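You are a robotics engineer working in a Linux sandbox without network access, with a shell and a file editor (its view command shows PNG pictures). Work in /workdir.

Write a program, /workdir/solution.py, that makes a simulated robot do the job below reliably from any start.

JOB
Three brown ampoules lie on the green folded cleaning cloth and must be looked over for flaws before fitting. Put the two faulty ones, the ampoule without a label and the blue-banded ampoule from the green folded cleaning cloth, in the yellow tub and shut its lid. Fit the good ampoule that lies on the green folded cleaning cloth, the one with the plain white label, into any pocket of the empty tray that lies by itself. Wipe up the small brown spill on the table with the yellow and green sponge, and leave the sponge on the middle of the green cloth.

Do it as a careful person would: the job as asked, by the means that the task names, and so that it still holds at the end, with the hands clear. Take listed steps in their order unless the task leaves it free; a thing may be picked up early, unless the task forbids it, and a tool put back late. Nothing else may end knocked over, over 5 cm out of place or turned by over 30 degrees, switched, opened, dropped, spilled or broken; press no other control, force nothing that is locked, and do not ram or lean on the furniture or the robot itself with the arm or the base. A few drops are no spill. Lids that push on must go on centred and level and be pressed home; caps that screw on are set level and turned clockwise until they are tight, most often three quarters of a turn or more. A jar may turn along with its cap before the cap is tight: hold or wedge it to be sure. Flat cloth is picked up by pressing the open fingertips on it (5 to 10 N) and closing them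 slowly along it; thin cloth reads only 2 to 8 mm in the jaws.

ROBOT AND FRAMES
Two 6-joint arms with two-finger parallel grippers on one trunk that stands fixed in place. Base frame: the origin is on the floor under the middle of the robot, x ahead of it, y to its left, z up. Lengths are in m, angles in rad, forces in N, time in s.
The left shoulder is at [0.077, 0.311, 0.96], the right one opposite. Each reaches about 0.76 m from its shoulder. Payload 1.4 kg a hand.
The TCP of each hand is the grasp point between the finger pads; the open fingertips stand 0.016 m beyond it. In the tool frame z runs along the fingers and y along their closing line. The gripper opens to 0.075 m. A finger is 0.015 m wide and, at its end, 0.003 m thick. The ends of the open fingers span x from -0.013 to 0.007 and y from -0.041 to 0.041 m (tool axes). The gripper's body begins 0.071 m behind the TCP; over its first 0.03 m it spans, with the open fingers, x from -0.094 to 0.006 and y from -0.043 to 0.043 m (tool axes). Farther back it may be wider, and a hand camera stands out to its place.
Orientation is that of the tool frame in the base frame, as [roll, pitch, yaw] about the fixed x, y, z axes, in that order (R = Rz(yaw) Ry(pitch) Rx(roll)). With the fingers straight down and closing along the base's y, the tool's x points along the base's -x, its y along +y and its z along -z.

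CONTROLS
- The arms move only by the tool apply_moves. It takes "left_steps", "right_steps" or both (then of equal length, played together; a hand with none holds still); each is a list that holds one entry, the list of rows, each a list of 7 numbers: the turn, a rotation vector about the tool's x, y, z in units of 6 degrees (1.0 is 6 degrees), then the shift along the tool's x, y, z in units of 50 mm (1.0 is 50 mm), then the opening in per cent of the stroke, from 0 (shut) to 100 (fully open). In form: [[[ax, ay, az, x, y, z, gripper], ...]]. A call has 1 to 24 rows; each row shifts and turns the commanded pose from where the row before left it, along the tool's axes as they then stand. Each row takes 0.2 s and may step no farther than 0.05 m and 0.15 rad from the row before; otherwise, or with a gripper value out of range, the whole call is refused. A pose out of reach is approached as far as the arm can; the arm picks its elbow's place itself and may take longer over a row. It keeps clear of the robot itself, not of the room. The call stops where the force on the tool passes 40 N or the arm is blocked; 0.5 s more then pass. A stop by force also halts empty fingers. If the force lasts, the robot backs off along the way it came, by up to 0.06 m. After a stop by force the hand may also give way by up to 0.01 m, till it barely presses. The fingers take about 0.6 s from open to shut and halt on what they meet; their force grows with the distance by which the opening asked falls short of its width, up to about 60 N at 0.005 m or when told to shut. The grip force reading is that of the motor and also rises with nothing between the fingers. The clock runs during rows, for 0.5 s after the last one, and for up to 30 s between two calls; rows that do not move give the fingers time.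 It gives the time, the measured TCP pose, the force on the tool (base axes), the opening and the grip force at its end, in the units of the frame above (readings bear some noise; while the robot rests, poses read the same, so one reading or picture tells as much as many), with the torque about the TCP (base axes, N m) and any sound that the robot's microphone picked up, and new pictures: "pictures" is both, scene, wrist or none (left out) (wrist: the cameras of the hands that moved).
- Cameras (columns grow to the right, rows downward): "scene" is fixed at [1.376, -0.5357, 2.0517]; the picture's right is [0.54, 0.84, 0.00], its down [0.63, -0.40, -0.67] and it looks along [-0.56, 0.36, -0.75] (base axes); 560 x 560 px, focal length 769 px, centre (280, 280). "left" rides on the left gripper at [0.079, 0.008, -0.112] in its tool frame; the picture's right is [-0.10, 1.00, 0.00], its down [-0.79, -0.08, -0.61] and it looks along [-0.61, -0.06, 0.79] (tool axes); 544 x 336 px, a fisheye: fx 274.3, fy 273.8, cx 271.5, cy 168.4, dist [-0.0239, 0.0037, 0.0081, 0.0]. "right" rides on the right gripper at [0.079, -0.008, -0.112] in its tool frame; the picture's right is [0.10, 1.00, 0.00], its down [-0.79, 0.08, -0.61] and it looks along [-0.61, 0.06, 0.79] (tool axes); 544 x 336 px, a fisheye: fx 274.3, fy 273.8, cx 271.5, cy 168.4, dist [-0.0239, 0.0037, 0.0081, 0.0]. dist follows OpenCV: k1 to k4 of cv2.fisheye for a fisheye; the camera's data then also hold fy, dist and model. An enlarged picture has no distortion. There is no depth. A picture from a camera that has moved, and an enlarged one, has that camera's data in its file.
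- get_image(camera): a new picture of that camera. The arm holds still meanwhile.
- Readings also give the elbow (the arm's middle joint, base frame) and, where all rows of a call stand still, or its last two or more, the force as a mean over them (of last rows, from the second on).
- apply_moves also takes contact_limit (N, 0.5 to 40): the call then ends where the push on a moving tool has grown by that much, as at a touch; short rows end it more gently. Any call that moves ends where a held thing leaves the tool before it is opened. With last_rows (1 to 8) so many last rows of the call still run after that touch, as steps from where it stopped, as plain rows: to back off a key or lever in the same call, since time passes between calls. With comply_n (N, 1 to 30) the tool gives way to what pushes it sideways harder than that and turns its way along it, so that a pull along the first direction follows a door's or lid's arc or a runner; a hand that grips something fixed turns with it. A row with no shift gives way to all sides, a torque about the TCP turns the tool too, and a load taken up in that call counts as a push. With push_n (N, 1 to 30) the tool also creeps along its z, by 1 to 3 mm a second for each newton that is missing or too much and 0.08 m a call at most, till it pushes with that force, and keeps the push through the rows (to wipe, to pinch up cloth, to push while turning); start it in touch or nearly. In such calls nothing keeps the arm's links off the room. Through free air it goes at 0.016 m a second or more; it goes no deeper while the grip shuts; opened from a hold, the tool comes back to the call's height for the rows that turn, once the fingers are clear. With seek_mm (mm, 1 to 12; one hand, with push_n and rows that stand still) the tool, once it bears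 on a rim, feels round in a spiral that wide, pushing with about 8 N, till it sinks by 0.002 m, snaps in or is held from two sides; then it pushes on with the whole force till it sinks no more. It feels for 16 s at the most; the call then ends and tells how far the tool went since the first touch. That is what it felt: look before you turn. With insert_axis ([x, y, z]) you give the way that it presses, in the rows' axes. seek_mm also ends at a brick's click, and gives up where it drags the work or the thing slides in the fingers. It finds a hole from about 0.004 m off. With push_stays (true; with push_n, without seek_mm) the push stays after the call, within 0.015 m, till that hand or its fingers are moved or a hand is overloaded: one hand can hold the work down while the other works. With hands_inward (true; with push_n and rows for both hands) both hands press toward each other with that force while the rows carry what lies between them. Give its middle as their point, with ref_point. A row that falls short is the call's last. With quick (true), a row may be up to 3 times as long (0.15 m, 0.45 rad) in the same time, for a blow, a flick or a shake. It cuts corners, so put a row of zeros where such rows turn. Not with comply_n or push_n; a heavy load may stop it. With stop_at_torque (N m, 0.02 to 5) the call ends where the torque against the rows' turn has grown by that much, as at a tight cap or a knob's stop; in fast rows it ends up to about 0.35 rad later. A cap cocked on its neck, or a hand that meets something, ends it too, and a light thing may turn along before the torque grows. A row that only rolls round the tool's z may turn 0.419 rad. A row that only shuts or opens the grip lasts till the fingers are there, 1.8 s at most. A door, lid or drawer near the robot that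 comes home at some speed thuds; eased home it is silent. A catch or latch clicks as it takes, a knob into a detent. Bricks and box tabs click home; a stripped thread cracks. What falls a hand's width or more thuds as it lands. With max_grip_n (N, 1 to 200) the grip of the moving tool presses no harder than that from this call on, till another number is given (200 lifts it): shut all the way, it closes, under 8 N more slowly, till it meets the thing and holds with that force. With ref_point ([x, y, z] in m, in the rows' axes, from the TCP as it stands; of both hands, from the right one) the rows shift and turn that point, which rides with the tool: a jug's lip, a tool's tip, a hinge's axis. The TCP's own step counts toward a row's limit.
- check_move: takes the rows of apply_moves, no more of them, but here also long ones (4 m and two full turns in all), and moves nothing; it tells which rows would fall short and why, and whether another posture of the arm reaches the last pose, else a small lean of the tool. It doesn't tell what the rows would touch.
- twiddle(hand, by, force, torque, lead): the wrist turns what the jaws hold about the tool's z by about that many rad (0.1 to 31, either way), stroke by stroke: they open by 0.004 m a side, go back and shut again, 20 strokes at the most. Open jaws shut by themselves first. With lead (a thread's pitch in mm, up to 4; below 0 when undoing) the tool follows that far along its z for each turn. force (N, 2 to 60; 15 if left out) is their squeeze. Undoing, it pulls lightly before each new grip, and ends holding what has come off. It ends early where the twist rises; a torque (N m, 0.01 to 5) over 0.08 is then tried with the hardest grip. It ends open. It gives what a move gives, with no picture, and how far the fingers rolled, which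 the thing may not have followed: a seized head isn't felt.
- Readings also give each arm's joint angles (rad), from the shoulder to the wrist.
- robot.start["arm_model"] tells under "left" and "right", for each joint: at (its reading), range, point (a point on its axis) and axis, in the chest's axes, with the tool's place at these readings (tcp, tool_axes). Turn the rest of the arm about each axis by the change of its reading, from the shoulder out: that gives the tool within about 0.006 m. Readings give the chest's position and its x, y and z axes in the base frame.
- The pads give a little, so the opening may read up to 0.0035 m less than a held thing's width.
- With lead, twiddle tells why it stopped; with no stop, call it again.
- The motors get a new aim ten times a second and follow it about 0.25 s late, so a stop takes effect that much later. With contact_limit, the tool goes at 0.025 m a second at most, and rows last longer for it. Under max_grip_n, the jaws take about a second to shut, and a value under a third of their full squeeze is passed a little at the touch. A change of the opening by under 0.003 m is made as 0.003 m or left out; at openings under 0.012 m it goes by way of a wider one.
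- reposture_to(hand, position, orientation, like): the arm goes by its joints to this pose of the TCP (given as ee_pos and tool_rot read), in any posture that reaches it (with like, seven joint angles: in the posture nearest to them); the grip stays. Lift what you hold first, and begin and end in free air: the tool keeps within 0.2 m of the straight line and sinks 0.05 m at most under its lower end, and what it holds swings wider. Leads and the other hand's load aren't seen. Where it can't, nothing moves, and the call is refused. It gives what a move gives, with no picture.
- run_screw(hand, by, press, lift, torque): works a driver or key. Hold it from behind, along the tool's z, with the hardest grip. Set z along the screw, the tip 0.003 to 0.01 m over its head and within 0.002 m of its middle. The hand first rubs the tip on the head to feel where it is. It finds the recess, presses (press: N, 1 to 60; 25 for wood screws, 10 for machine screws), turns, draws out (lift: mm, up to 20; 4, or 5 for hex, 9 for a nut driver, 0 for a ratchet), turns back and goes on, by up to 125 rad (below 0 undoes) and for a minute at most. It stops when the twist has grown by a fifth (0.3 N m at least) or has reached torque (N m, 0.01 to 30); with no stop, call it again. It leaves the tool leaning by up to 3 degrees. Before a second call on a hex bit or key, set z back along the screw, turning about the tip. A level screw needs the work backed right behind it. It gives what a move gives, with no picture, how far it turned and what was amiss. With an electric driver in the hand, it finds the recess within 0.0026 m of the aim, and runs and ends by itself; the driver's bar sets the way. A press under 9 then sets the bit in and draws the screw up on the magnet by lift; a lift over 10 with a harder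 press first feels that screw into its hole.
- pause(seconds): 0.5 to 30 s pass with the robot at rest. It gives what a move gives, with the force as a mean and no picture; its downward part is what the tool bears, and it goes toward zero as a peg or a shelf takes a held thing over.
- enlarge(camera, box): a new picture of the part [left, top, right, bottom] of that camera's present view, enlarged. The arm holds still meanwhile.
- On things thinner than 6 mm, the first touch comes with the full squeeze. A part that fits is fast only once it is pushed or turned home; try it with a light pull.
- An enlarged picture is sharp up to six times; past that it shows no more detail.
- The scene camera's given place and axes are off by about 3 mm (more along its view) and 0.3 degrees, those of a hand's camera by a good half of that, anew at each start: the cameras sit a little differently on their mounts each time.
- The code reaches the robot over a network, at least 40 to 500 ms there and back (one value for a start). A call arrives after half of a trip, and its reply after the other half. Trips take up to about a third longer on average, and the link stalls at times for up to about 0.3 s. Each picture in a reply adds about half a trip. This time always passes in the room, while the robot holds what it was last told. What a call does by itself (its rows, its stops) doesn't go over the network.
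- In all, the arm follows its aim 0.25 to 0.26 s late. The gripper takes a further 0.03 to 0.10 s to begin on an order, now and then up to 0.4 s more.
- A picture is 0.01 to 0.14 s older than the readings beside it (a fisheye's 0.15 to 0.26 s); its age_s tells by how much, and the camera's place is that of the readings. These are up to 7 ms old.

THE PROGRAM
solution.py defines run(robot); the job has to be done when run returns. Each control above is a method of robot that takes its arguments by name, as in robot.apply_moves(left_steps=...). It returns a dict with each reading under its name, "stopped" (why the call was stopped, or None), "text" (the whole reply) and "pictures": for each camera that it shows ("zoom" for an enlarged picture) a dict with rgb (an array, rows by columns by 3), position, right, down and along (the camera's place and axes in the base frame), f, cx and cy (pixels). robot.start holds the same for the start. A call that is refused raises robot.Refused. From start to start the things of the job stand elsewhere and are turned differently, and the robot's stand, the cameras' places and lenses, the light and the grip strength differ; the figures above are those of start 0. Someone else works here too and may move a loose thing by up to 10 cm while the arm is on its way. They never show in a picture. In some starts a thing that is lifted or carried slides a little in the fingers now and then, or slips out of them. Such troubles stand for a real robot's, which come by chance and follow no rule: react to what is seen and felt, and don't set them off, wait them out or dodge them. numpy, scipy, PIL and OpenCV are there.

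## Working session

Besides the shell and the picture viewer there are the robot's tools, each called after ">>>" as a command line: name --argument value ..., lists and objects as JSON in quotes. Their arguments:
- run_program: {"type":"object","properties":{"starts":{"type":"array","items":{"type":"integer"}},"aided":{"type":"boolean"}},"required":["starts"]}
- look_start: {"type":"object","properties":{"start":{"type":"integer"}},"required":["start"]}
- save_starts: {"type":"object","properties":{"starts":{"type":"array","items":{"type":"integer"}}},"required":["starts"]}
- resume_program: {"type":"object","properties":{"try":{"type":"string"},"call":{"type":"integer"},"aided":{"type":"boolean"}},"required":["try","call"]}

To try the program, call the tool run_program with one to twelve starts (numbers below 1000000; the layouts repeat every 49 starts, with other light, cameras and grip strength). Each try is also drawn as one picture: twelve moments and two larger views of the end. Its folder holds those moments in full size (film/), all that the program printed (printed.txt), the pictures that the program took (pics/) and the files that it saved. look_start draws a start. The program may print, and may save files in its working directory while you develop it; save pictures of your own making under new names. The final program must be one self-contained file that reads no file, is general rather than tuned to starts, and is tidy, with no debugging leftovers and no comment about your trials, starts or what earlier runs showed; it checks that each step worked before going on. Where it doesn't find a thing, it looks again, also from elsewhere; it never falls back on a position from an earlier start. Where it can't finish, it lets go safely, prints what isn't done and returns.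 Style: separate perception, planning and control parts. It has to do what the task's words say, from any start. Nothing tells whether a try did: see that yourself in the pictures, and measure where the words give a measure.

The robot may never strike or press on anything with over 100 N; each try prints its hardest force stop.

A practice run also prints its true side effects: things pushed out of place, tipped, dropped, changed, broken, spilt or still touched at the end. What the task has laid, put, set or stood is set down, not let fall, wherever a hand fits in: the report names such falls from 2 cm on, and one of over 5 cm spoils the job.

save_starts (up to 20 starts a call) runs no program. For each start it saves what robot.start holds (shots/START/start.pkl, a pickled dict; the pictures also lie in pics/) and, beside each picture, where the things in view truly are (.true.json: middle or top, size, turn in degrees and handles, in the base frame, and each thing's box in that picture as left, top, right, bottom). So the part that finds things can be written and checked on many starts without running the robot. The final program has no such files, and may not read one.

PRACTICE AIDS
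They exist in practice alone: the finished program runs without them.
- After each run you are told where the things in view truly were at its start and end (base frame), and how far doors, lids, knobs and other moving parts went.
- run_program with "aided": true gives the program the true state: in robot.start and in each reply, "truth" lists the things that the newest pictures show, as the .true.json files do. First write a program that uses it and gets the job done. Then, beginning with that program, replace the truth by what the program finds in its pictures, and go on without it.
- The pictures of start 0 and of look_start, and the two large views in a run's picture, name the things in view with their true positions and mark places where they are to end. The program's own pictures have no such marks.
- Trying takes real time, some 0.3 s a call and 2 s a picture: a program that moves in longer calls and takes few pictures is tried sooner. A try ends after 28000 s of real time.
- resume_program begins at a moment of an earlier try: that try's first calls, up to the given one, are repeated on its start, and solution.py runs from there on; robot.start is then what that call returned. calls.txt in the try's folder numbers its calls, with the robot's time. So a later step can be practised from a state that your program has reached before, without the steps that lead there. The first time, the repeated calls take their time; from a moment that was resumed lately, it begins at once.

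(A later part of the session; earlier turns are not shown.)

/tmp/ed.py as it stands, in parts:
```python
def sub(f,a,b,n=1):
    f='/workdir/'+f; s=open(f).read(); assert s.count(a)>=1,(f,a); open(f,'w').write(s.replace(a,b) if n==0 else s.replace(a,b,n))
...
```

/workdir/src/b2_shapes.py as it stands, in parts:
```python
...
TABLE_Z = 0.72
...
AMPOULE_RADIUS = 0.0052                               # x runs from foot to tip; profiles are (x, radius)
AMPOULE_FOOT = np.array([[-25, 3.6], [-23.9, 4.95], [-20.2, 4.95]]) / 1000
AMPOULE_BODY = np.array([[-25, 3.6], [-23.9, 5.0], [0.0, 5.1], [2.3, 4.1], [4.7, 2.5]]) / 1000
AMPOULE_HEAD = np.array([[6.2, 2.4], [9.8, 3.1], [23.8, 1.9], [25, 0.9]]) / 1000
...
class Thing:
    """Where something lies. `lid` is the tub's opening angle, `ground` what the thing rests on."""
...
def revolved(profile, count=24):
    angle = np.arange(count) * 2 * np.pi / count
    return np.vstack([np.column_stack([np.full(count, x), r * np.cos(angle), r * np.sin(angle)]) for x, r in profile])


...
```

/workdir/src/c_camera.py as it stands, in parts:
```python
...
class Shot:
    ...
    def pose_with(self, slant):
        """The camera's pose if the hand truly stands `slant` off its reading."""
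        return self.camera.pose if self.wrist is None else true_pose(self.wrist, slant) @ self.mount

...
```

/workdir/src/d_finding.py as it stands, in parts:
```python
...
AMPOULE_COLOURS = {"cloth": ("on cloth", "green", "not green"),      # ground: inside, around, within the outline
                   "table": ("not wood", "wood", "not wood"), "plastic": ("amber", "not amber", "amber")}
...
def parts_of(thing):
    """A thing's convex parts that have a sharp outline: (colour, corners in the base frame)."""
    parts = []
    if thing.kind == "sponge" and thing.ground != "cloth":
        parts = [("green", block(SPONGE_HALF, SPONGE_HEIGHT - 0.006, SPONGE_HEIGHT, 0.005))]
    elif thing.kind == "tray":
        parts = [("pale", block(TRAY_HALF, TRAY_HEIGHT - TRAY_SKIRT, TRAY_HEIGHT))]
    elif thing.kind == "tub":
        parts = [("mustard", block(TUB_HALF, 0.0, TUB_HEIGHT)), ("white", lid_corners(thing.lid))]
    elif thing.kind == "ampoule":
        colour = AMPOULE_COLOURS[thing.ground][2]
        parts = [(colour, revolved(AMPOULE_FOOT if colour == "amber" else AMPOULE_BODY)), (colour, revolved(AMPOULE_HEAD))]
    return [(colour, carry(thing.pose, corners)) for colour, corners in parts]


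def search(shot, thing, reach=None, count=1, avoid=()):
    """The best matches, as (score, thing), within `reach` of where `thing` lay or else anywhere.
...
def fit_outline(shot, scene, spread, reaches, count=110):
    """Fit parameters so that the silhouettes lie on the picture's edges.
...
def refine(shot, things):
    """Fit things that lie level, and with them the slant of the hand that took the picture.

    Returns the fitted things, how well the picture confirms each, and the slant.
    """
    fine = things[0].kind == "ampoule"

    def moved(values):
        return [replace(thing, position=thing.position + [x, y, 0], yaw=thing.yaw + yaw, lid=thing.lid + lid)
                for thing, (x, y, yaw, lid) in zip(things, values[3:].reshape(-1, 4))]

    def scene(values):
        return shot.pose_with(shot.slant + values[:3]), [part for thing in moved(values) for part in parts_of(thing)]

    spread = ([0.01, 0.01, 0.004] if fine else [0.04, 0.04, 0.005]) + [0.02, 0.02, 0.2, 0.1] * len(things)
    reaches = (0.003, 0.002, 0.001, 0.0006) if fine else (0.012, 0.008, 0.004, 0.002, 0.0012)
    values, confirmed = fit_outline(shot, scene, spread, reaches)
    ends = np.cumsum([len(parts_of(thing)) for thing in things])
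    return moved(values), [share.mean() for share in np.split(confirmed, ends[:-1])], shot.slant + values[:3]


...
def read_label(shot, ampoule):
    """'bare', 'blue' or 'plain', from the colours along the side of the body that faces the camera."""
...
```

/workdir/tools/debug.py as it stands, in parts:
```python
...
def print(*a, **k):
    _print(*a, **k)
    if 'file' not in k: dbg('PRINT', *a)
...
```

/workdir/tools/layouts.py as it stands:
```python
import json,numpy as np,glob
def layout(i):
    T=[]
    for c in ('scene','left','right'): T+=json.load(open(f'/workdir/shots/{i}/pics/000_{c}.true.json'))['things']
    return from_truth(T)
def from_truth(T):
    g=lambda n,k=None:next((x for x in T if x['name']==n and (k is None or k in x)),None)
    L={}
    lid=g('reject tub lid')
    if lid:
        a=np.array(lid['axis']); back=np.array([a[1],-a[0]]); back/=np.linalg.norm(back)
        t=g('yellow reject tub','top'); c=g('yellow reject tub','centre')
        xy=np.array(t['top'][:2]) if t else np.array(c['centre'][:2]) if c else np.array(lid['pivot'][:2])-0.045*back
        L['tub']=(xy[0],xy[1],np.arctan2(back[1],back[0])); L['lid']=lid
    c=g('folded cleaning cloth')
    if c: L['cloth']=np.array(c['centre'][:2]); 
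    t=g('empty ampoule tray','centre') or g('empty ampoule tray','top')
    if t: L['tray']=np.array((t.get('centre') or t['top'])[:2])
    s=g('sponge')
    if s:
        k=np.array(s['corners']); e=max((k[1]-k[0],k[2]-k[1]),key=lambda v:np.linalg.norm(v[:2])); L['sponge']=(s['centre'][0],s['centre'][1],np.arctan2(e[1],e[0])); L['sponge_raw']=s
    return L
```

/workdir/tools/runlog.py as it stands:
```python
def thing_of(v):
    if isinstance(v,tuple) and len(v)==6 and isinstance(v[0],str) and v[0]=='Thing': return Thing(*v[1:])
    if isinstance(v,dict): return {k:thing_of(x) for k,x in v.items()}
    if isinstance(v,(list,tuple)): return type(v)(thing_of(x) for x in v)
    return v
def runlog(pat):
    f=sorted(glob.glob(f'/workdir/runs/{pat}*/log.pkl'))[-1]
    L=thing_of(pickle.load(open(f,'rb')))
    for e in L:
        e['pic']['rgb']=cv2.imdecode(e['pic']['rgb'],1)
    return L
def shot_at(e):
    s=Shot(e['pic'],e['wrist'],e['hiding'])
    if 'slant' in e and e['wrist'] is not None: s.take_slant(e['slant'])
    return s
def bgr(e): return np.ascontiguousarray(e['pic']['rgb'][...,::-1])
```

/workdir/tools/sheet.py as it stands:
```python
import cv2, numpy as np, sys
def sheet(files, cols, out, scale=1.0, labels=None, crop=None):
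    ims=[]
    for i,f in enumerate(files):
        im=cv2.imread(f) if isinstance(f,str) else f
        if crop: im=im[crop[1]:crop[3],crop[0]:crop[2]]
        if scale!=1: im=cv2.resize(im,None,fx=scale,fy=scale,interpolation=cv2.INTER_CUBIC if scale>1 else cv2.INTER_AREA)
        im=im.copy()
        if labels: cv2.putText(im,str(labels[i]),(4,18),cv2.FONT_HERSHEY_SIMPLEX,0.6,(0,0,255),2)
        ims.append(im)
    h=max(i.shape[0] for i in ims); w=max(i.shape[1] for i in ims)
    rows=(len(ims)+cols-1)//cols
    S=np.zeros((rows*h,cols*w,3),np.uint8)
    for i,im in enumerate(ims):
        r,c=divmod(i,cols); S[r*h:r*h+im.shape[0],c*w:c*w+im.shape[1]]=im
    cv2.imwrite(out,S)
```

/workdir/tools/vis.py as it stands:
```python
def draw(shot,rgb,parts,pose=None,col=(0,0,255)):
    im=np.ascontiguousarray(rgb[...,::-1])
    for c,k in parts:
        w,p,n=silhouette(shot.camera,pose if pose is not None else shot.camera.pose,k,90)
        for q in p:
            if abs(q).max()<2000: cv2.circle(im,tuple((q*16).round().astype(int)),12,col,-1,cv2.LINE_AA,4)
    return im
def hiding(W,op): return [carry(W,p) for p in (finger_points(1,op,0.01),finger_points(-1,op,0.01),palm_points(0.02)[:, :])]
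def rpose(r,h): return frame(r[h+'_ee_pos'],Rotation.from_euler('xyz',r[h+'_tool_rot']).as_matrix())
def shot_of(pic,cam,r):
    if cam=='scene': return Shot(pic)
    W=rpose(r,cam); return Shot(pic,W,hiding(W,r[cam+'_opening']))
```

```bash
cd /workdir && ls runs/ | tail -8; ls runs/019*; cat tools/tr.sh; cat tools/lib.py; cat tools/show.py; cat /tmp/ed.py
```

```text
017_start39
018_start49
018_start62
018_start72
018_start88
019_start111
019_start117
019_start49
runs/019_start111:
calls.txt
debug.txt
film
film.png
log.pkl
pics
printed.txt
solution.py

runs/019_start117:
calls.txt
debug.txt
film
film.png
log.pkl
pics
printed.txt
solution.py

runs/019_start49:
calls.txt
debug.txt
film
film.png
log.pkl
pics
printed.txt
solution.py
#!/bin/sh
# tools/tr.sh RUN from to
grep -v "refine\|^\[...\]     go [LR] tip\[260" /workdir/runs/$1/debug.txt | awk -v a=$2 -v b=$3 '{n=substr($0,2,index($0,"]")-2)+0} n>=a && n<=b' | sed 's/  */ /g; s/-> None//; s/observe_ampoules/amp/' | cut -c1-${4:-170}
import glob,pickle,json,sys
sys.path.insert(0,'/workdir/tools')
for f in sorted(glob.glob('/workdir/src/*.py')): exec(compile(open(f).read(),f,'exec'))
from sheet import sheet
from layouts import layout,from_truth
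np.set_printoptions(precision=4,suppress=True,linewidth=170)
def start(i): return pickle.load(open(f'/workdir/shots/{i}/start.pkl','rb'))
exec(open('/workdir/tools/vis.py').read())
exec(open('/workdir/tools/runlog.py').read())
import sys; exec(open('/workdir/tools/lib.py').read())
L=runlog(sys.argv[1]); idx=eval(sys.argv[2]); cols=int(sys.argv[3]) if len(sys.argv)>3 else 3; sc=float(sys.argv[4]) if len(sys.argv)>4 else 1
ims=[]
for i in idx:
    e=L[i]; im=bgr(e)
    if len(sys.argv)>5:
        s=shot_at(e)
        for things,(fitted,q,sl) in e.get('fits',[]):
            im=draw(s,im[...,::-1],[p for t in fitted for p in parts_of(t)],s.pose_with(sl))
    ims.append(im)
sheet(ims,cols,'/tmp/v.png',sc,[f"#{i} {L[i]['tag']}" for i in idx])

def sub(f,a,b,n=1):
    f='/workdir/'+f; s=open(f).read(); assert s.count(a)>=1,(f,a); open(f,'w').write(s.replace(a,b) if n==0 else s.replace(a,b,n))
def between(f,a,b,new):
    f='/workdir/'+f; s=open(f).read(); i=s.index(a); j=s.index(b,i) if b else len(s); open(f,'w').write(s[:i]+new+s[j:])
```

```bash
cd /workdir && grep -n "wipe" runs/019_start49/debug.txt | head -3; awk '/> wipe/{p=1} p' runs/019_start49/debug.txt | grep -v "refine" | sed 's/  */ /g; s/-> None//' | cut -c1-170 | head -60; grep -h "grip [LR] 0 15" runs/01[89]*/debug.txt | sed 's/  */ /g' | awk '{print $NF}' | tr '\n' ' '; cat tools/runlog.py; tail -30 runs/019_start49/calls.txt | cut -c1-200
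```

```text
149:[144] > wipe 
169:[177] PRINT done: wipe up the spill
[144] > wipe 
[144] > inspect R sponge
[145] go L tip[260, 470, 990] t0  [-1.8, -1.6, -0.2]
[146] go R tip[536, -194, 815] t7  [1.1, 0.3, 2.6]
[148] sight #33 -> {sponge[575, -190, 720] y-61, tray[438, -27, 720] y0, tub[568, -70, 720] y-83 lid-0} 
[148] > inspect R spill
[149] go R tip[407, -212, 815] t7  [-0.2, -0.0, -0.4]
[151] sight #34 -> {spill[436, -197, 720] y0, tray[442, -26, 720] y0} 
[151] > pick R sponge
[152] grip R 0.075  0.0749
[153] go R tip[576, -204, 791] t25  [0.1, -0.5, 0.1]
[155] sight #35 -> {spill[442, -205, 720] y0, sponge[578, -197, 720] y-61} 
[161] grip R 0 15  0.0304
[163] go R tip[442, -205, 769] t30  [-2.8, -0.3, -2.0]
[170] lower R tip[442, -205, 746] t30 0.036 -> True tip[446, -204, 735] t31 F[-3.3, 0.3, 7.8]
[175] go R tip[439, -365, 821] t7  [-2.1, 0.3, -0.9]
[177] spill_left #36 -> (0, [442.3, -205.2, 720.0], True) 
[177] PRINT done: wipe up the spill
[177] > rest_sponge 
[177] > inspect R cloth
[179] PRINT trouble: the sponge slipped from the fingers
[179] > recover the sponge slipped from the fingers
[179] > rest_sponge 
[179] > inspect L sponge
[181] go R tip[260, -470, 990] t0  [-0.7, 0.7, -1.0]
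[182] go L tip[246, 204, 868] t7  [-0.7, 0.2, 0.2]
[184] sight #37 -> {} 
[185] sight #38 -> {cloth[505, 158, 720] y0} 
[185] sight #38 -> {tub[566, -84, 720] y-79 lid-3} 
[185] sight #38 -> {} 
[185] sight #38 -> {} 
[186] go L tip[242, 150, 868] t7  [-1.1, 1.0, -1.8]
[188] sight #39 -> {} 
[189] sight #40 -> {cloth[505, 158, 720] y0} 
[189] sight #40 -> {tub[565, -85, 720] y-79 lid-3} 
[189] sight #40 -> {} 
[189] sight #40 -> {} 
[190] go L tip[288, 239, 868] t7  [1.0, -1.1, 2.4]
[192] sight #41 -> {cloth[474, 187, 720] y0} 
[192] > survey (sponge)
[193] sight #42 -> {} 
[194] go L tip[260, 470, 990] t0  [-1.6, 1.2, -2.1]
[195] go R tip[355, -257, 943] t7  [-0.7, -0.1, -0.0]
[197] sight #43 -> {} 
[198] go R tip[260, -470, 990] t0  [0.2, -1.0, -1.6]
[199] go L tip[346, 153, 943] t7  [-2.9, -1.2, -3.5]
[201] sight #44 -> {} 
[202] go L tip[260, 470, 990] t0  [-3.0, 2.2, 0.7]
[203] go R tip[352, -113, 943] t7  [0.2, 0.8, 0.9]
[205] sight #45 -> {} 
[206] go R tip[464, -347, 943] t7  [1.2, 0.4, -0.2]
[208] sight #46 -> {} 
[209] go R tip[260, -470, 990] t0  [-0.8, 0.8, 0.8]
[210] go L tip[459, 70, 929] t13  [0.5, -3.0, 1.1]
[212] sight #47 -> {} 
[213] go L tip[334, 286, 943] t7  [-0.4, 2.2, 0.6]
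[215] sight #48 -> {} 
[215] PRINT trouble: the sponge was not found
[215] > recover the sponge was not found
[215] > rest_sponge 
0.0095 0.0092 0.0355 0.0389 0.0367 0.0093 0.0315 0.0097 0.0326 0.0343 0.0352 0.0348 0.0352 0.0345 0.0352 0.0352 0.0352 0.0367 0.035 0.0334 0.0352 0.0095 0.0095 0.0 0.0004 0.0095 0.033 0.0092 0.0092 0.0055 0.0037 0.0057 0.0057 0.0057 0.0092 0.033 0.04 0.0091 0.0091 0.0004 0.0004 0.0095 0.0304 def thing_of(v):
    if isinstance(v,tuple) and len(v)==6 and isinstance(v[0],str) and v[0]=='Thing': return Thing(*v[1:])
    if isinstance(v,dict): return {k:thing_of(x) for k,x in v.items()}
    if isinstance(v,(list,tuple)): return type(v)(thing_of(x) for x in v)
    return v
def runlog(pat):
    f=sorted(glob.glob(f'/workdir/runs/{pat}*/log.pkl'))[-1]
    L=thing_of(pickle.load(open(f,'rb')))
    for e in L:
        e['pic']['rgb']=cv2.imdecode(e['pic']['rgb'],1)
    return L
def shot_at(e):
    s=Shot(e['pic'],e['wrist'],e['hiding'])
    if 'slant' in e and e['wrist'] is not None: s.take_slant(e['slant'])
    return s
def bgr(e): return np.ascontiguousarray(e['pic']['rgb'][...,::-1])
289 467.6 s pause
290 467.7 s get_image
291 468.0 s get_image
292 472.3 s apply_moves
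293 473.4 s pause
294 473.5 s get_image
295 473.8 s get_image
296 478.4 s apply_moves
297 481.3 s apply_moves
298 482.4 s pause
299 482.4 s get_image
300 485.4 s apply_moves
301 488.9 s apply_moves
302 490.0 s pause
303 490.1 s get_image
304 493.6 s apply_moves
305 497.4 s apply_moves
306 498.4 s pause
307 498.6 s get_image
308 501.6 s apply_moves
309 502.7 s pause
310 502.8 s get_image
311 505.8 s apply_moves
312 510.0 s apply_moves
313 511.1 s pause
314 511.2 s get_image
315 514.3 s apply_moves
316 515.4 s pause
317 515.5 s get_image
318 518.0 s apply_moves
```

```bash
cd /workdir && awk '/> wipe/{p=1} p' runs/019_start111/debug.txt | grep -v "refine" | sed 's/  */ /g; s/-> None//' | cut -c1-170 | head -60; ls runs/019_start49/pics | sed -n '30,60p' | tr '\n' ' '; sed -n 150,182p runs/019_start49/calls.txt | tr '\n' ';'
```

```text
[141] > wipe 
[141] > inspect R sponge
[142] go L tip[260, 470, 990] t0  [1.0, 1.1, 0.2]
[143] go R tip[509, -219, 815] t7  [0.2, 0.8, 0.3]
[145] sight #32 -> {tub[569, -41, 720] y12 lid0, sponge[545, -209, 720] y29} 
[145] > inspect R spill
[146] go R tip[319, -209, 819] t1  [-1.2, -0.3, -0.3]
[148] sight #33 -> {spill[335, -198, 720] y0, tray[333, -23, 720] y2} 
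[148] > pick R sponge
[149] grip R 0.075  0.075
[150] go R tip[533, -215, 789] t24  [0.0, 0.6, -0.0]
[152] sight #34 -> {sponge[545, -215, 720] y29} 
[157] grip R 0 15  0.033
[159] go R tip[335, -198, 766] t24  [0.5, 0.6, 1.5]
[170] lower R tip[335, -198, 743] t24 0.036 -> True tip[338, -195, 724] t25 F[-2.7, -1.7, 13.9]
[175] go R tip[364, -318, 778] t7  [1.0, -0.5, -0.5]
[177] spill_left #35 -> (0, [334.6, -197.5, 720.0], True) 
[177] PRINT done: wipe up the spill
[177] > rest_sponge 
[177] > inspect R cloth
[178] go R tip[408, 0, 841] t7  [-2.2, -1.0, -0.5]
[180] sight #36 -> {cloth[378, 166, 720] y0} 
[180] > lay R Plan(0.0)
[181] go R tip[378, 166, 786] t24  [1.0, 1.8, -1.7]
[187] lower R tip[378, 166, 761] t24 0.033 -> True tip[380, 168, 755] t24 F[-4.5, -4.9, 3.8]
[188] grip R 0.075  0.0748
[189] > inspect L sponge
[191] go R tip[260, -470, 990] t0  [-3.3, 1.4, -1.7]
[192] go L tip[345, 182, 835] t7  [-2.1, 0.2, -2.5]
[194] sight #37 -> {cloth[389, 170, 720] y0, sponge[390, 171, 740] y60, tray[342, -30, 720] y-0} 
[194] PRINT done: leave the sponge on the middle of the cloth
[195] go L tip[260, 470, 990] t0  [1.3, 1.4, 0.7]
[195] PRINT done: clear the hands
[195] cpu 22.973139331 wall 958.2475469112396
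065_left.png 066_zoom.json 066_zoom.png 071_zoom.json 071_zoom.png 088_left.json 088_left.png 099_right.json 099_right.png 110_right.json 110_right.png 120_right.json 120_right.png 121_scene.json 121_scene.png 124_right.json 124_right.png 129_left.json 129_left.png 130_zoom.json 130_zoom.png 134_left.json 134_left.png 138_zoom.json 138_zoom.png 155_left.json 155_left.png 156_zoom.json 156_zoom.png 157_zoom.json 157_zoom.png 150 229.3 s pause;151 229.4 s get_image;152 231.2 s apply_moves;153 235.8 s apply_moves;154 236.9 s pause;155 237.0 s get_image;156 239.3 s apply_moves;157 240.1 s apply_moves;158 240.9 s apply_moves;159 241.7 s apply_moves;160 243.3 s apply_moves;161 248.1 s apply_moves;162 249.3 s apply_moves;163 253.6 s apply_moves;164 254.8 s apply_moves;165 255.6 s apply_moves;166 256.4 s apply_moves;167 257.2 s apply_moves;168 258.0 s apply_moves;169 258.8 s apply_moves;170 259.6 s apply_moves;171 265.1 s apply_moves;172 270.5 s apply_moves;173 271.5 s apply_moves;174 272.9 s apply_moves;175 275.6 s apply_moves;176 276.6 s pause;177 276.7 s enlarge;178 282.4 s apply_moves;179 286.1 s apply_moves;180 291.5 s apply_moves;181 292.7 s apply_moves;182 295.7 s apply_moves;
```

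```bash
cd /workdir && python3 - <<'E'
exec(open('tools/lib.py').read())
L=runlog('019_start111'); M=runlog('019_start49')
sheet([bgr(L[34]),bgr(L[36]),bgr(M[35]),bgr(M[43])],2,'/tmp/v.png',1.2,['111 hover','111 held','49 hover','49 after'])
E
```

```text
(no output)
```

View /tmp/v.png

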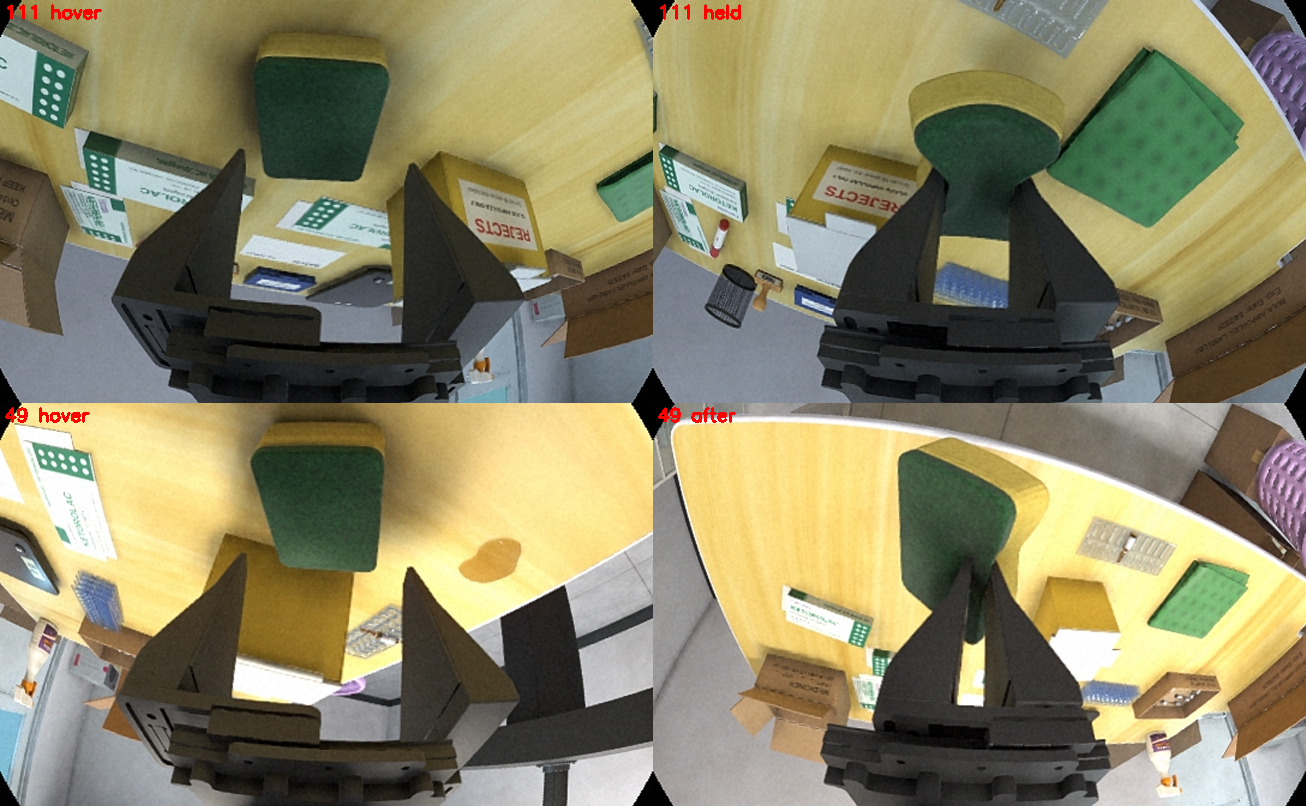

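```bash
cd /workdir && tools/tr.sh 019_start117 0 75 | head -70; python3 - <<'E'
exec(open('tools/lib.py').read())
L=runlog('019_start117')
for i,e in enumerate(L):
    for u in e.get('uses',[]):
        if u[0]=='observe_ampoules': print(i,e['call'],u[1][1:], [ (np.round(t['centre'],3).tolist(),t['name'],t.get('yaw')) for t in e['truth'] if 'ampoule' in t['name'] and 'tray' not in t['name'] and t['centre'][0]<0.62])
E
```

```text
[ 0] > take_stock 
[ 1] sight #0 -> {cloth[503, 225, 720] y0} 
[ 1] sight #0 -> {tub[676, -87, 720] y119 lid119} 
[ 1] sight #0 -> {tray[441, 20, 720] y0} 
[ 1] sight #0 -> {sponge[568, -265, 720] y39} 
[ 1] sight #0 -> {spill[440, -153, 720] y0} 
[ 2] PRINT done: find the things
[ 2] > discard bare
[ 2] > find_ampoule bare
[ 3] go L tip[476, 230, 818] t7  [0.6, -2.7, -0.6]
[ 5] sight #1 -> {cloth[492, 215, 720] y0, tray[440, 17, 720] y-1} 
[ 6] amp #2 bare -> True {ampoule[500, 218, 745] y-2, ampoule[498, 163, 745] y-1, ampoule[502, 269, 745] y-2}
[ 6] > pick L bare
[ 7] grip L 0.028  0.0285
[ 8] go L tip[495, 269, 802] t6  [-0.3, 0.2, -0.6]
[ 10] amp #3 bare -> True {ampoule[500, 218, 745] y-2, ampoule[498, 163, 745] y-1, ampoule[501, 270, 745] y-1}
[ 18] lower L tip[498, 270, 754] t6 0.033 -> True tip[498, 270, 742] t6 F[6.5, -1.0, 7.7]
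[ 19] grip L 0 15  0.0092
[ 20] > lay_aside L
[ 21] > lay L Plan(9.3)
[ 22] go L tip[512, 90, 756] t6  [-0.8, -0.3, -1.9]
[ 27] lower L tip[512, 90, 731] t6 0.033 -> True tip[512, 91, 724] t6 F[-5.5, 1.9, 3.8]
[ 28] grip L 0.028  0.0283
[ 29] > find_ampoule bare
[ 30] go L tip[490, 102, 818] t7  [-2.0, 0.1, -3.5]
[ 32] sight #5 -> {spill[437, -156, 720] y0, tray[440, 17, 720] y-2} 
[ 33] amp #6 bare -> True {ampoule[500, 218, 745] y-2, ampoule[502, 162, 745] y-1, ampoule[513, 90, 725] y-2}
[ 33] > inspect R tub False
[ 35] go R tip[568, -124, 910] t31  [-1.7, 5.4, 0.9]
[ 37] sight #7 -> {tub[681, -85, 720] y120 lid120} 
[ 37] > pick R bare
[ 38] grip R 0.028  0.028
[ 39] go R tip[491, 87, 776] t36  [-0.7, 1.5, -0.6]
[ 41] amp #8 bare -> False {ampoule[500, 218, 745] y-2, ampoule[502, 162, 745] y-1, ampoule[513, 90, 725] y-2}
[ 41] PRINT trouble: the ampoule is no longer where it was
[ 41] > recover the ampoule is no longer where it was
[ 41] > discard bare
[ 41] > find_ampoule bare
[ 44] go L tip[488, 101, 818] t7  [-2.3, -3.0, -0.6]
[ 46] sight #9 -> {spill[434, -152, 720] y0, tray[441, 18, 720] y-2} 
[ 47] amp #10 bare -> True {ampoule[500, 218, 745] y-2, ampoule[502, 163, 745] y-2, ampoule[513, 91, 725] y-2}
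[ 47] > pick R bare
[ 49] grip R 0.028  0.028
[ 51] go R tip[491, 88, 776] t36  [-3.1, -0.1, -2.1]
[ 53] amp #11 bare -> False {ampoule[500, 218, 745] y-2, ampoule[502, 163, 745] y-2, ampoule[513, 91, 725] y-2}
[ 53] PRINT trouble: the ampoule is no longer where it was
[ 53] > recover the ampoule is no longer where it was
[ 53] > discard bare
[ 53] > find_ampoule bare
[ 56] go L tip[489, 102, 818] t7  [-0.5, -2.7, 1.5]
[ 58] sight #12 -> {spill[437, -157, 720] y0, tray[441, 19, 720] y-2} 
[ 59] amp #13 bare -> True {ampoule[500, 218, 745] y-2, ampoule[503, 164, 745] y-1, ampoule[514, 91, 725] y-2}
[ 59] > pick R bare
[ 61] grip R 0.028  0.028
[ 63] go R tip[491, 88, 776] t36  [-1.9, 0.4, -5.0]
[ 65] amp #14 bare -> False {ampoule[500, 218, 745] y-2, ampoule[503, 164, 745] y-1, ampoule[514, 91, 725] y-2}
[ 65] PRINT trouble: the ampoule is no longer where it was
[ 65] > recover the ampoule is no longer where it was
[ 65] > discard bare
[ 65] > find_ampoule bare
[ 68] go L tip[489, 102, 818] t7  [-1.5, -2.4, -0.0]
[ 70] sight #15 -> {spill[437, -158, 720] y0, tray[440, 18, 720] y-2} 
[ 71] amp #16 bare -> True {ampoule[500, 218, 745] y-2, ampoule[502, 164, 745] y-2, ampoule[513, 91, 725] y-2}
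[ 71] > pick R bare
[ 73] grip R 0.028  0.028
[ 75] go R tip[491, 88, 776] t36  [-2.0, 0.7, -3.0]
2 6 [array([0.503, 0.225, 0.74 ]), 0.0966, 'bare'] [([0.496, 0.27, 0.745], 'unlabelled ampoule', -90.0), ([0.496, 0.22, 0.745], 'blue-banded ampoule', -90.0), ([0.496, 0.165, 0.745], 'ampoule', -90.0)]
3 10 [array([0.5017, 0.2687, 0.7452]), 0.04, 'bare'] [([0.496, 0.27, 0.745], 'unlabelled ampoule', -90.0), ([0.496, 0.22, 0.745], 'blue-banded ampoule', -90.0), ([0.496, 0.165, 0.745], 'ampoule', -90.0)]
6 33 [array([0.5149, 0.0907, 0.74  ]), 0.0966, 'bare'] [([0.51, 0.093, 0.725], 'unlabelled ampoule', -89.0), ([0.496, 0.22, 0.745], 'blue-banded ampoule', -90.0), ([0.496, 0.165, 0.745], 'ampoule', -90.0)]
8 41 [array([0.513 , 0.0896, 0.7252]), 0.04, 'bare'] [([0.51, 0.093, 0.725], 'unlabelled ampoule', -89.0), ([0.496, 0.22, 0.745], 'blue-banded ampoule', -90.0), ([0.496, 0.165, 0.745], 'ampoule', -90.0)]
10 47 [array([0.513 , 0.0896, 0.74  ]), 0.0966, 'bare'] [([0.51, 0.093, 0.725], 'unlabelled ampoule', -89.0), ([0.496, 0.22, 0.745], 'blue-banded ampoule', -90.0), ([0.496, 0.165, 0.745], 'ampoule', -90.0)]
11 53 [array([0.5134, 0.0908, 0.7252]), 0.04, 'bare'] [([0.51, 0.093, 0.725], 'unlabelled ampoule', -89.0), ([0.496, 0.22, 0.745], 'blue-banded ampoule', -90.0), ([0.496, 0.165, 0.745], 'ampoule', -90.0)]
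13 59 [array([0.5134, 0.0908, 0.74  ]), 0.0966, 'bare'] [([0.51, 0.093, 0.725], 'unlabelled ampoule', -89.0), ([0.496, 0.22, 0.745], 'blue-banded ampoule', -90.0), ([0.496, 0.165, 0.745], 'ampoule', -90.0)]
14 65 [array([0.5136, 0.0911, 0.7252]), 0.04, 'bare'] [([0.51, 0.093, 0.725], 'unlabelled ampoule', -89.0), ([0.496, 0.22, 0.745], 'blue-banded ampoule', -90.0), ([0.496, 0.165, 0.745], 'ampoule', -90.0)]
16 71 [array([0.5136, 0.0911, 0.74  ]), 0.0966, 'bare'] [([0.51, 0.093, 0.725], 'unlabelled ampoule', -89.0), ([0.496, 0.22, 0.745], 'blue-banded ampoule', -90.0), ([0.496, 0.165, 0.745], 'ampoule', -90.0)]
17 77 [array([0.5129, 0.0908, 0.7252]), 0.04, 'bare'] [([0.51, 0.093, 0.725], 'unlabelled ampoule', -89.0), ([0.496, 0.22, 0.745], 'blue-banded ampoule', -90.0), ([0.496, 0.165, 0.745], 'ampoule', -90.0)]
19 83 [array([0.5129, 0.0908, 0.74  ]), 0.0966, 'bare'] [([0.51, 0.093, 0.725], 'unlabelled ampoule', -89.0), ([0.496, 0.22, 0.745], 'blue-banded ampoule', -90.0), ([0.496, 0.165, 0.745], 'ampoule', -90.0)]
20 89 [array([0.5132, 0.0911, 0.7252]), 0.04, 'bare'] [([0.51, 0.093, 0.725], 'unlabelled ampoule', -89.0), ([0.496, 0.22, 0.745], 'blue-banded ampoule', -90.0), ([0.496, 0.165, 0.745], 'ampoule', -90.0)]
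22 95 [array([0.4999, 0.2184, 0.74  ]), 0.0966, 'blue'] [([0.51, 0.093, 0.725], 'unlabelled ampoule', -89.0), ([0.496, 0.22, 0.745], 'blue-banded ampoule', -90.0), ([0.496, 0.165, 0.745], 'ampoule', -90.0)]
23 99 [array([0.5003, 0.2184, 0.7452]), 0.04, 'blue'] [([0.51, 0.093, 0.725], 'unlabelled ampoule', -89.0), ([0.496, 0.22, 0.745], 'blue-banded ampoule', -90.0), ([0.496, 0.165, 0.745], 'ampoule', -90.0)]
26 125 [array([0.5149, 0.0444, 0.74  ]), 0.0966, 'blue'] [([0.51, 0.093, 0.725], 'unlabelled ampoule', -89.0), ([0.513, 0.047, 0.725], 'blue-banded ampoule', -89.0), ([0.496, 0.165, 0.745], 'ampoule', -90.0)]
27 130 [array([0.5194, 0.0415, 0.7252]), 0.04, 'blue'] [([0.51, 0.093, 0.725], 'unlabelled ampoule', -89.0), ([0.513, 0.047, 0.725], 'blue-banded ampoule', -89.0), ([0.496, 0.165, 0.745], 'ampoule', -90.0)]
29 144 [array([0.5342, 0.0399, 0.74  ]), 0.0966, 'blue'] [([0.51, 0.093, 0.725], 'unlabelled ampoule', -89.0), ([0.513, 0.048, 0.725], 'blue-banded ampoule', -85.0), ([0.496, 0.165, 0.745], 'ampoule', -90.0)]
30 149 [array([0.5188, 0.044 , 0.7252]), 0.04, 'blue'] [([0.51, 0.093, 0.725], 'unlabelled ampoule', -89.0), ([0.513, 0.048, 0.725], 'blue-banded ampoule', -85.0), ([0.496, 0.165, 0.745], 'ampoule', -90.0)]
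32 163 [array([0.5367, 0.042 , 0.74  ]), 0.0966, 'blue'] [([0.51, 0.093, 0.725], 'unlabelled ampoule', -89.0), ([0.509, 0.045, 0.725], 'blue-banded ampoule', -87.0), ([0.496, 0.165, 0.745], 'ampoule', -90.0)]
33 168 [array([0.5149, 0.0413, 0.7252]), 0.04, 'blue'] [([0.51, 0.093, 0.725], 'unlabelled ampoule', -89.0), ([0.509, 0.045, 0.725], 'blue-banded ampoule', -87.0), ([0.496, 0.165, 0.745], 'ampoule', -90.0)]
34 171 [array([0.5328, 0.0378, 0.7252]), 0.04, 'blue'] [([0.51, 0.093, 0.725], 'unlabelled ampoule', -89.0), ([0.509, 0.045, 0.725], 'blue-banded ampoule', -87.0), ([0.496, 0.165, 0.745], 'ampoule', -90.0)]
36 185 [array([0.5287, 0.0387, 0.74  ]), 0.0966, 'blue'] [([0.51, 0.093, 0.725], 'unlabelled ampoule', -89.0), ([0.508, 0.044, 0.725], 'blue-banded ampoule', -87.0), ([0.496, 0.165, 0.745], 'ampoule', -90.0)]
37 190 [array([0.5141, 0.0407, 0.7252]), 0.04, 'blue'] [([0.51, 0.093, 0.725], 'unlabelled ampoule', -89.0), ([0.508, 0.044, 0.725], 'blue-banded ampoule', -87.0), ([0.496, 0.165, 0.745], 'ampoule', -90.0)]
38 193 [array([0.5334, 0.0364, 0.7252]), 0.04, 'blue'] [([0.51, 0.093, 0.725], 'unlabelled ampoule', -89.0), ([0.508, 0.044, 0.725], 'blue-banded ampoule', -87.0), ([0.496, 0.165, 0.745], 'ampoule', -90.0)]
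40 207 [array([0.5309, 0.0397, 0.74  ]), 0.0966, 'blue'] [([0.51, 0.093, 0.725], 'unlabelled ampoule', -89.0), ([0.508, 0.045, 0.725], 'blue-banded ampoule', -83.0), ([0.496, 0.165, 0.745], 'ampoule', -90.0)]
41 212 [array([0.5142, 0.0415, 0.7252]), 0.04, 'blue'] [([0.51, 0.093, 0.725], 'unlabelled ampoule', -89.0), ([0.508, 0.045, 0.725], 'blue-banded ampoule', -83.0), ([0.496, 0.165, 0.745], 'ampoule', -90.0)]
42 215 [array([0.5326, 0.0405, 0.7252]), 0.04, 'blue'] [([0.51, 0.093, 0.725], 'unlabelled ampoule', -89.0), ([0.508, 0.045, 0.725], 'blue-banded ampoule', -83.0), ([0.496, 0.165, 0.745], 'ampoule', -90.0)]
44 229 [array([0.4981, 0.1625, 0.74  ]), 0.0966, 'plain'] [([0.51, 0.093, 0.725], 'unlabelled ampoule', -89.0), ([0.508, 0.045, 0.725], 'blue-banded ampoule', -84.0), ([0.496, 0.165, 0.745], 'ampoule', -90.0)]
46 236 [array([0.5026, 0.1616, 0.7452]), 0.04, 'plain'] [([0.51, 0.093, 0.725], 'unlabelled ampoule', -89.0), ([0.508, 0.045, 0.725], 'blue-banded ampoule', -84.0), ([0.496, 0.165, 0.745], 'ampoule', -90.0)]
```

```bash
cd /workdir && python3 - <<'E'
exec(open('/tmp/ed.py').read())
f='src/d_finding.py'
sub(f,'''        colour = AMPOULE_COLOURS[thing.ground][2]
        parts = [(colour, revolved(AMPOULE_FOOT if colour == "amber" else AMPOULE_BODY)), (colour, revolved(AMPOULE_HEAD))]
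''','''        body = AMPOULE_FOOT if thing.ground == "plastic" else AMPOULE_BODY
        glow = [0, 0.0008 * (thing.ground == "table")]         # the glass's rim looks like the wood
        parts = [(AMPOULE_COLOURS[thing.ground][2], revolved(profile - glow)) for profile in (body, AMPOULE_HEAD)]
''')
sub(f,'''    spread = ([0.01, 0.01, 0.004] if fine else [0.04, 0.04, 0.005]) + [0.02, 0.02, 0.2, 0.1] * len(things)
    reaches = (0.003, 0.002, 0.001, 0.0006) if fine else (0.012, 0.008, 0.004, 0.002, 0.0012)
    values, confirmed = fit_outline(shot, scene, spread, reaches)
''','''    if things[0].kind != "ampoule":
        spread, reaches = [0.04, 0.04, 0.005], (0.012, 0.008, 0.004, 0.002, 0.0012)
    elif things[0].ground == "cloth":
        spread, reaches = [0.01, 0.01, 0.004], (0.003, 0.002, 0.001, 0.0006)
    else:                                   # too faint an outline to tell the slant by
        spread, reaches = [1e-5] * 3, (0.003, 0.002, 0.0012)
    values, confirmed = fit_outline(shot, scene, spread + [0.02, 0.02, 0.2, 0.1] * len(things), reaches)
''')
sub(f,'''    fine = things[0].kind == "ampoule"

''','')
E
cat > /tmp/a.py <<'E'
exec(open('/workdir/tools/lib.py').read())
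L=runlog('019_start117'); ims=[];tags=[]
for i in [6,8,11,14,17,20,26,27,29,30,33,37]:
    e=L[i]; u=[u for u in e['uses'] if u[0]=='observe_ampoules'][0]; things,near,reach,want=u[1]
    s=shot_at(e)
    g=Thing('ampoule',np.append(near[:2],TABLE_Z+AMPOULE_RADIUS),ground='table')
    m=search(s,g,reach,3); mm=[t for sc,t in m if sc>0.55]
    if not mm: print(i,[round(sc,2) for sc,_ in m]); continue
    ft,q,sl=refine(s,mm)
    print(i,want,'slant',(s.slant*1000).round(),[(round(sc,2),(t.position*1000).round()[:2].tolist(),int(np.degrees(t.yaw)),round(qq,2),read_label(s,t)) for (sc,_),t,qq in zip(m,ft,q)])
    ims.append(draw(s,bgr(e)[...,::-1],[p for t in ft for p in parts_of(t)],s.pose_with(sl)));tags.append(str(i))
sheet(ims[:8],4,'/tmp/v.png',0.6,tags)
E
python3 /tmp/a.py
```

```text
6 bare slant [ 41. -17.   4.] [(np.float64(0.84), [514.0, 89.0], -1, np.float64(0.72), 'bare')]
8 bare slant [ 44. -47.   9.] [(np.float64(0.81), [525.0, 86.0], 5, np.float64(0.65), 'plain')]
11 bare slant [ 44. -49.  11.] [(np.float64(0.81), [533.0, 88.0], 4, np.float64(0.78), 'plain')]
14 bare slant [ 44. -50.  13.] [(np.float64(0.85), [537.0, 89.0], 4, np.float64(0.82), 'plain')]
17 bare slant [ 44. -50.  15.] [(np.float64(0.82), [540.0, 90.0], 4, np.float64(0.83), 'plain')]
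20 bare slant [ 44. -50.  15.] [(np.float64(0.85), [540.0, 90.0], 4, np.float64(0.83), 'plain')]
26 blue slant [ 38. -18.   3.] [(np.float64(0.91), [518.0, 41.0], 1, np.float64(0.64), 'blue'), (np.float64(0.87), [516.0, 88.0], -1, np.float64(0.71), 'bare'), (np.float64(0.56), [442.0, -52.0], -8, np.float64(0.37), 'plain')]
27 blue slant [ 44. -50.  15.] [(np.float64(0.92), [537.0, 40.0], 8, np.float64(0.65), 'blue')]
29 blue slant [ 39. -15.   5.] [(np.float64(0.91), [516.0, 90.0], -1, np.float64(0.75), 'bare'), (np.float64(0.9), [517.0, 44.0], 1, np.float64(0.55), 'blue')]
30 blue slant [ 44. -51.  16.] [(np.float64(0.94), [538.0, 42.0], 8, np.float64(0.65), 'blue')]
33 blue slant [ 44. -52.  17.] [(np.float64(0.94), [534.0, 39.0], 7, np.float64(0.62), 'blue')]
37 blue slant [ 45. -54.  17.] [(np.float64(0.92), [535.0, 37.0], 7, np.float64(0.63), 'blue')]
```

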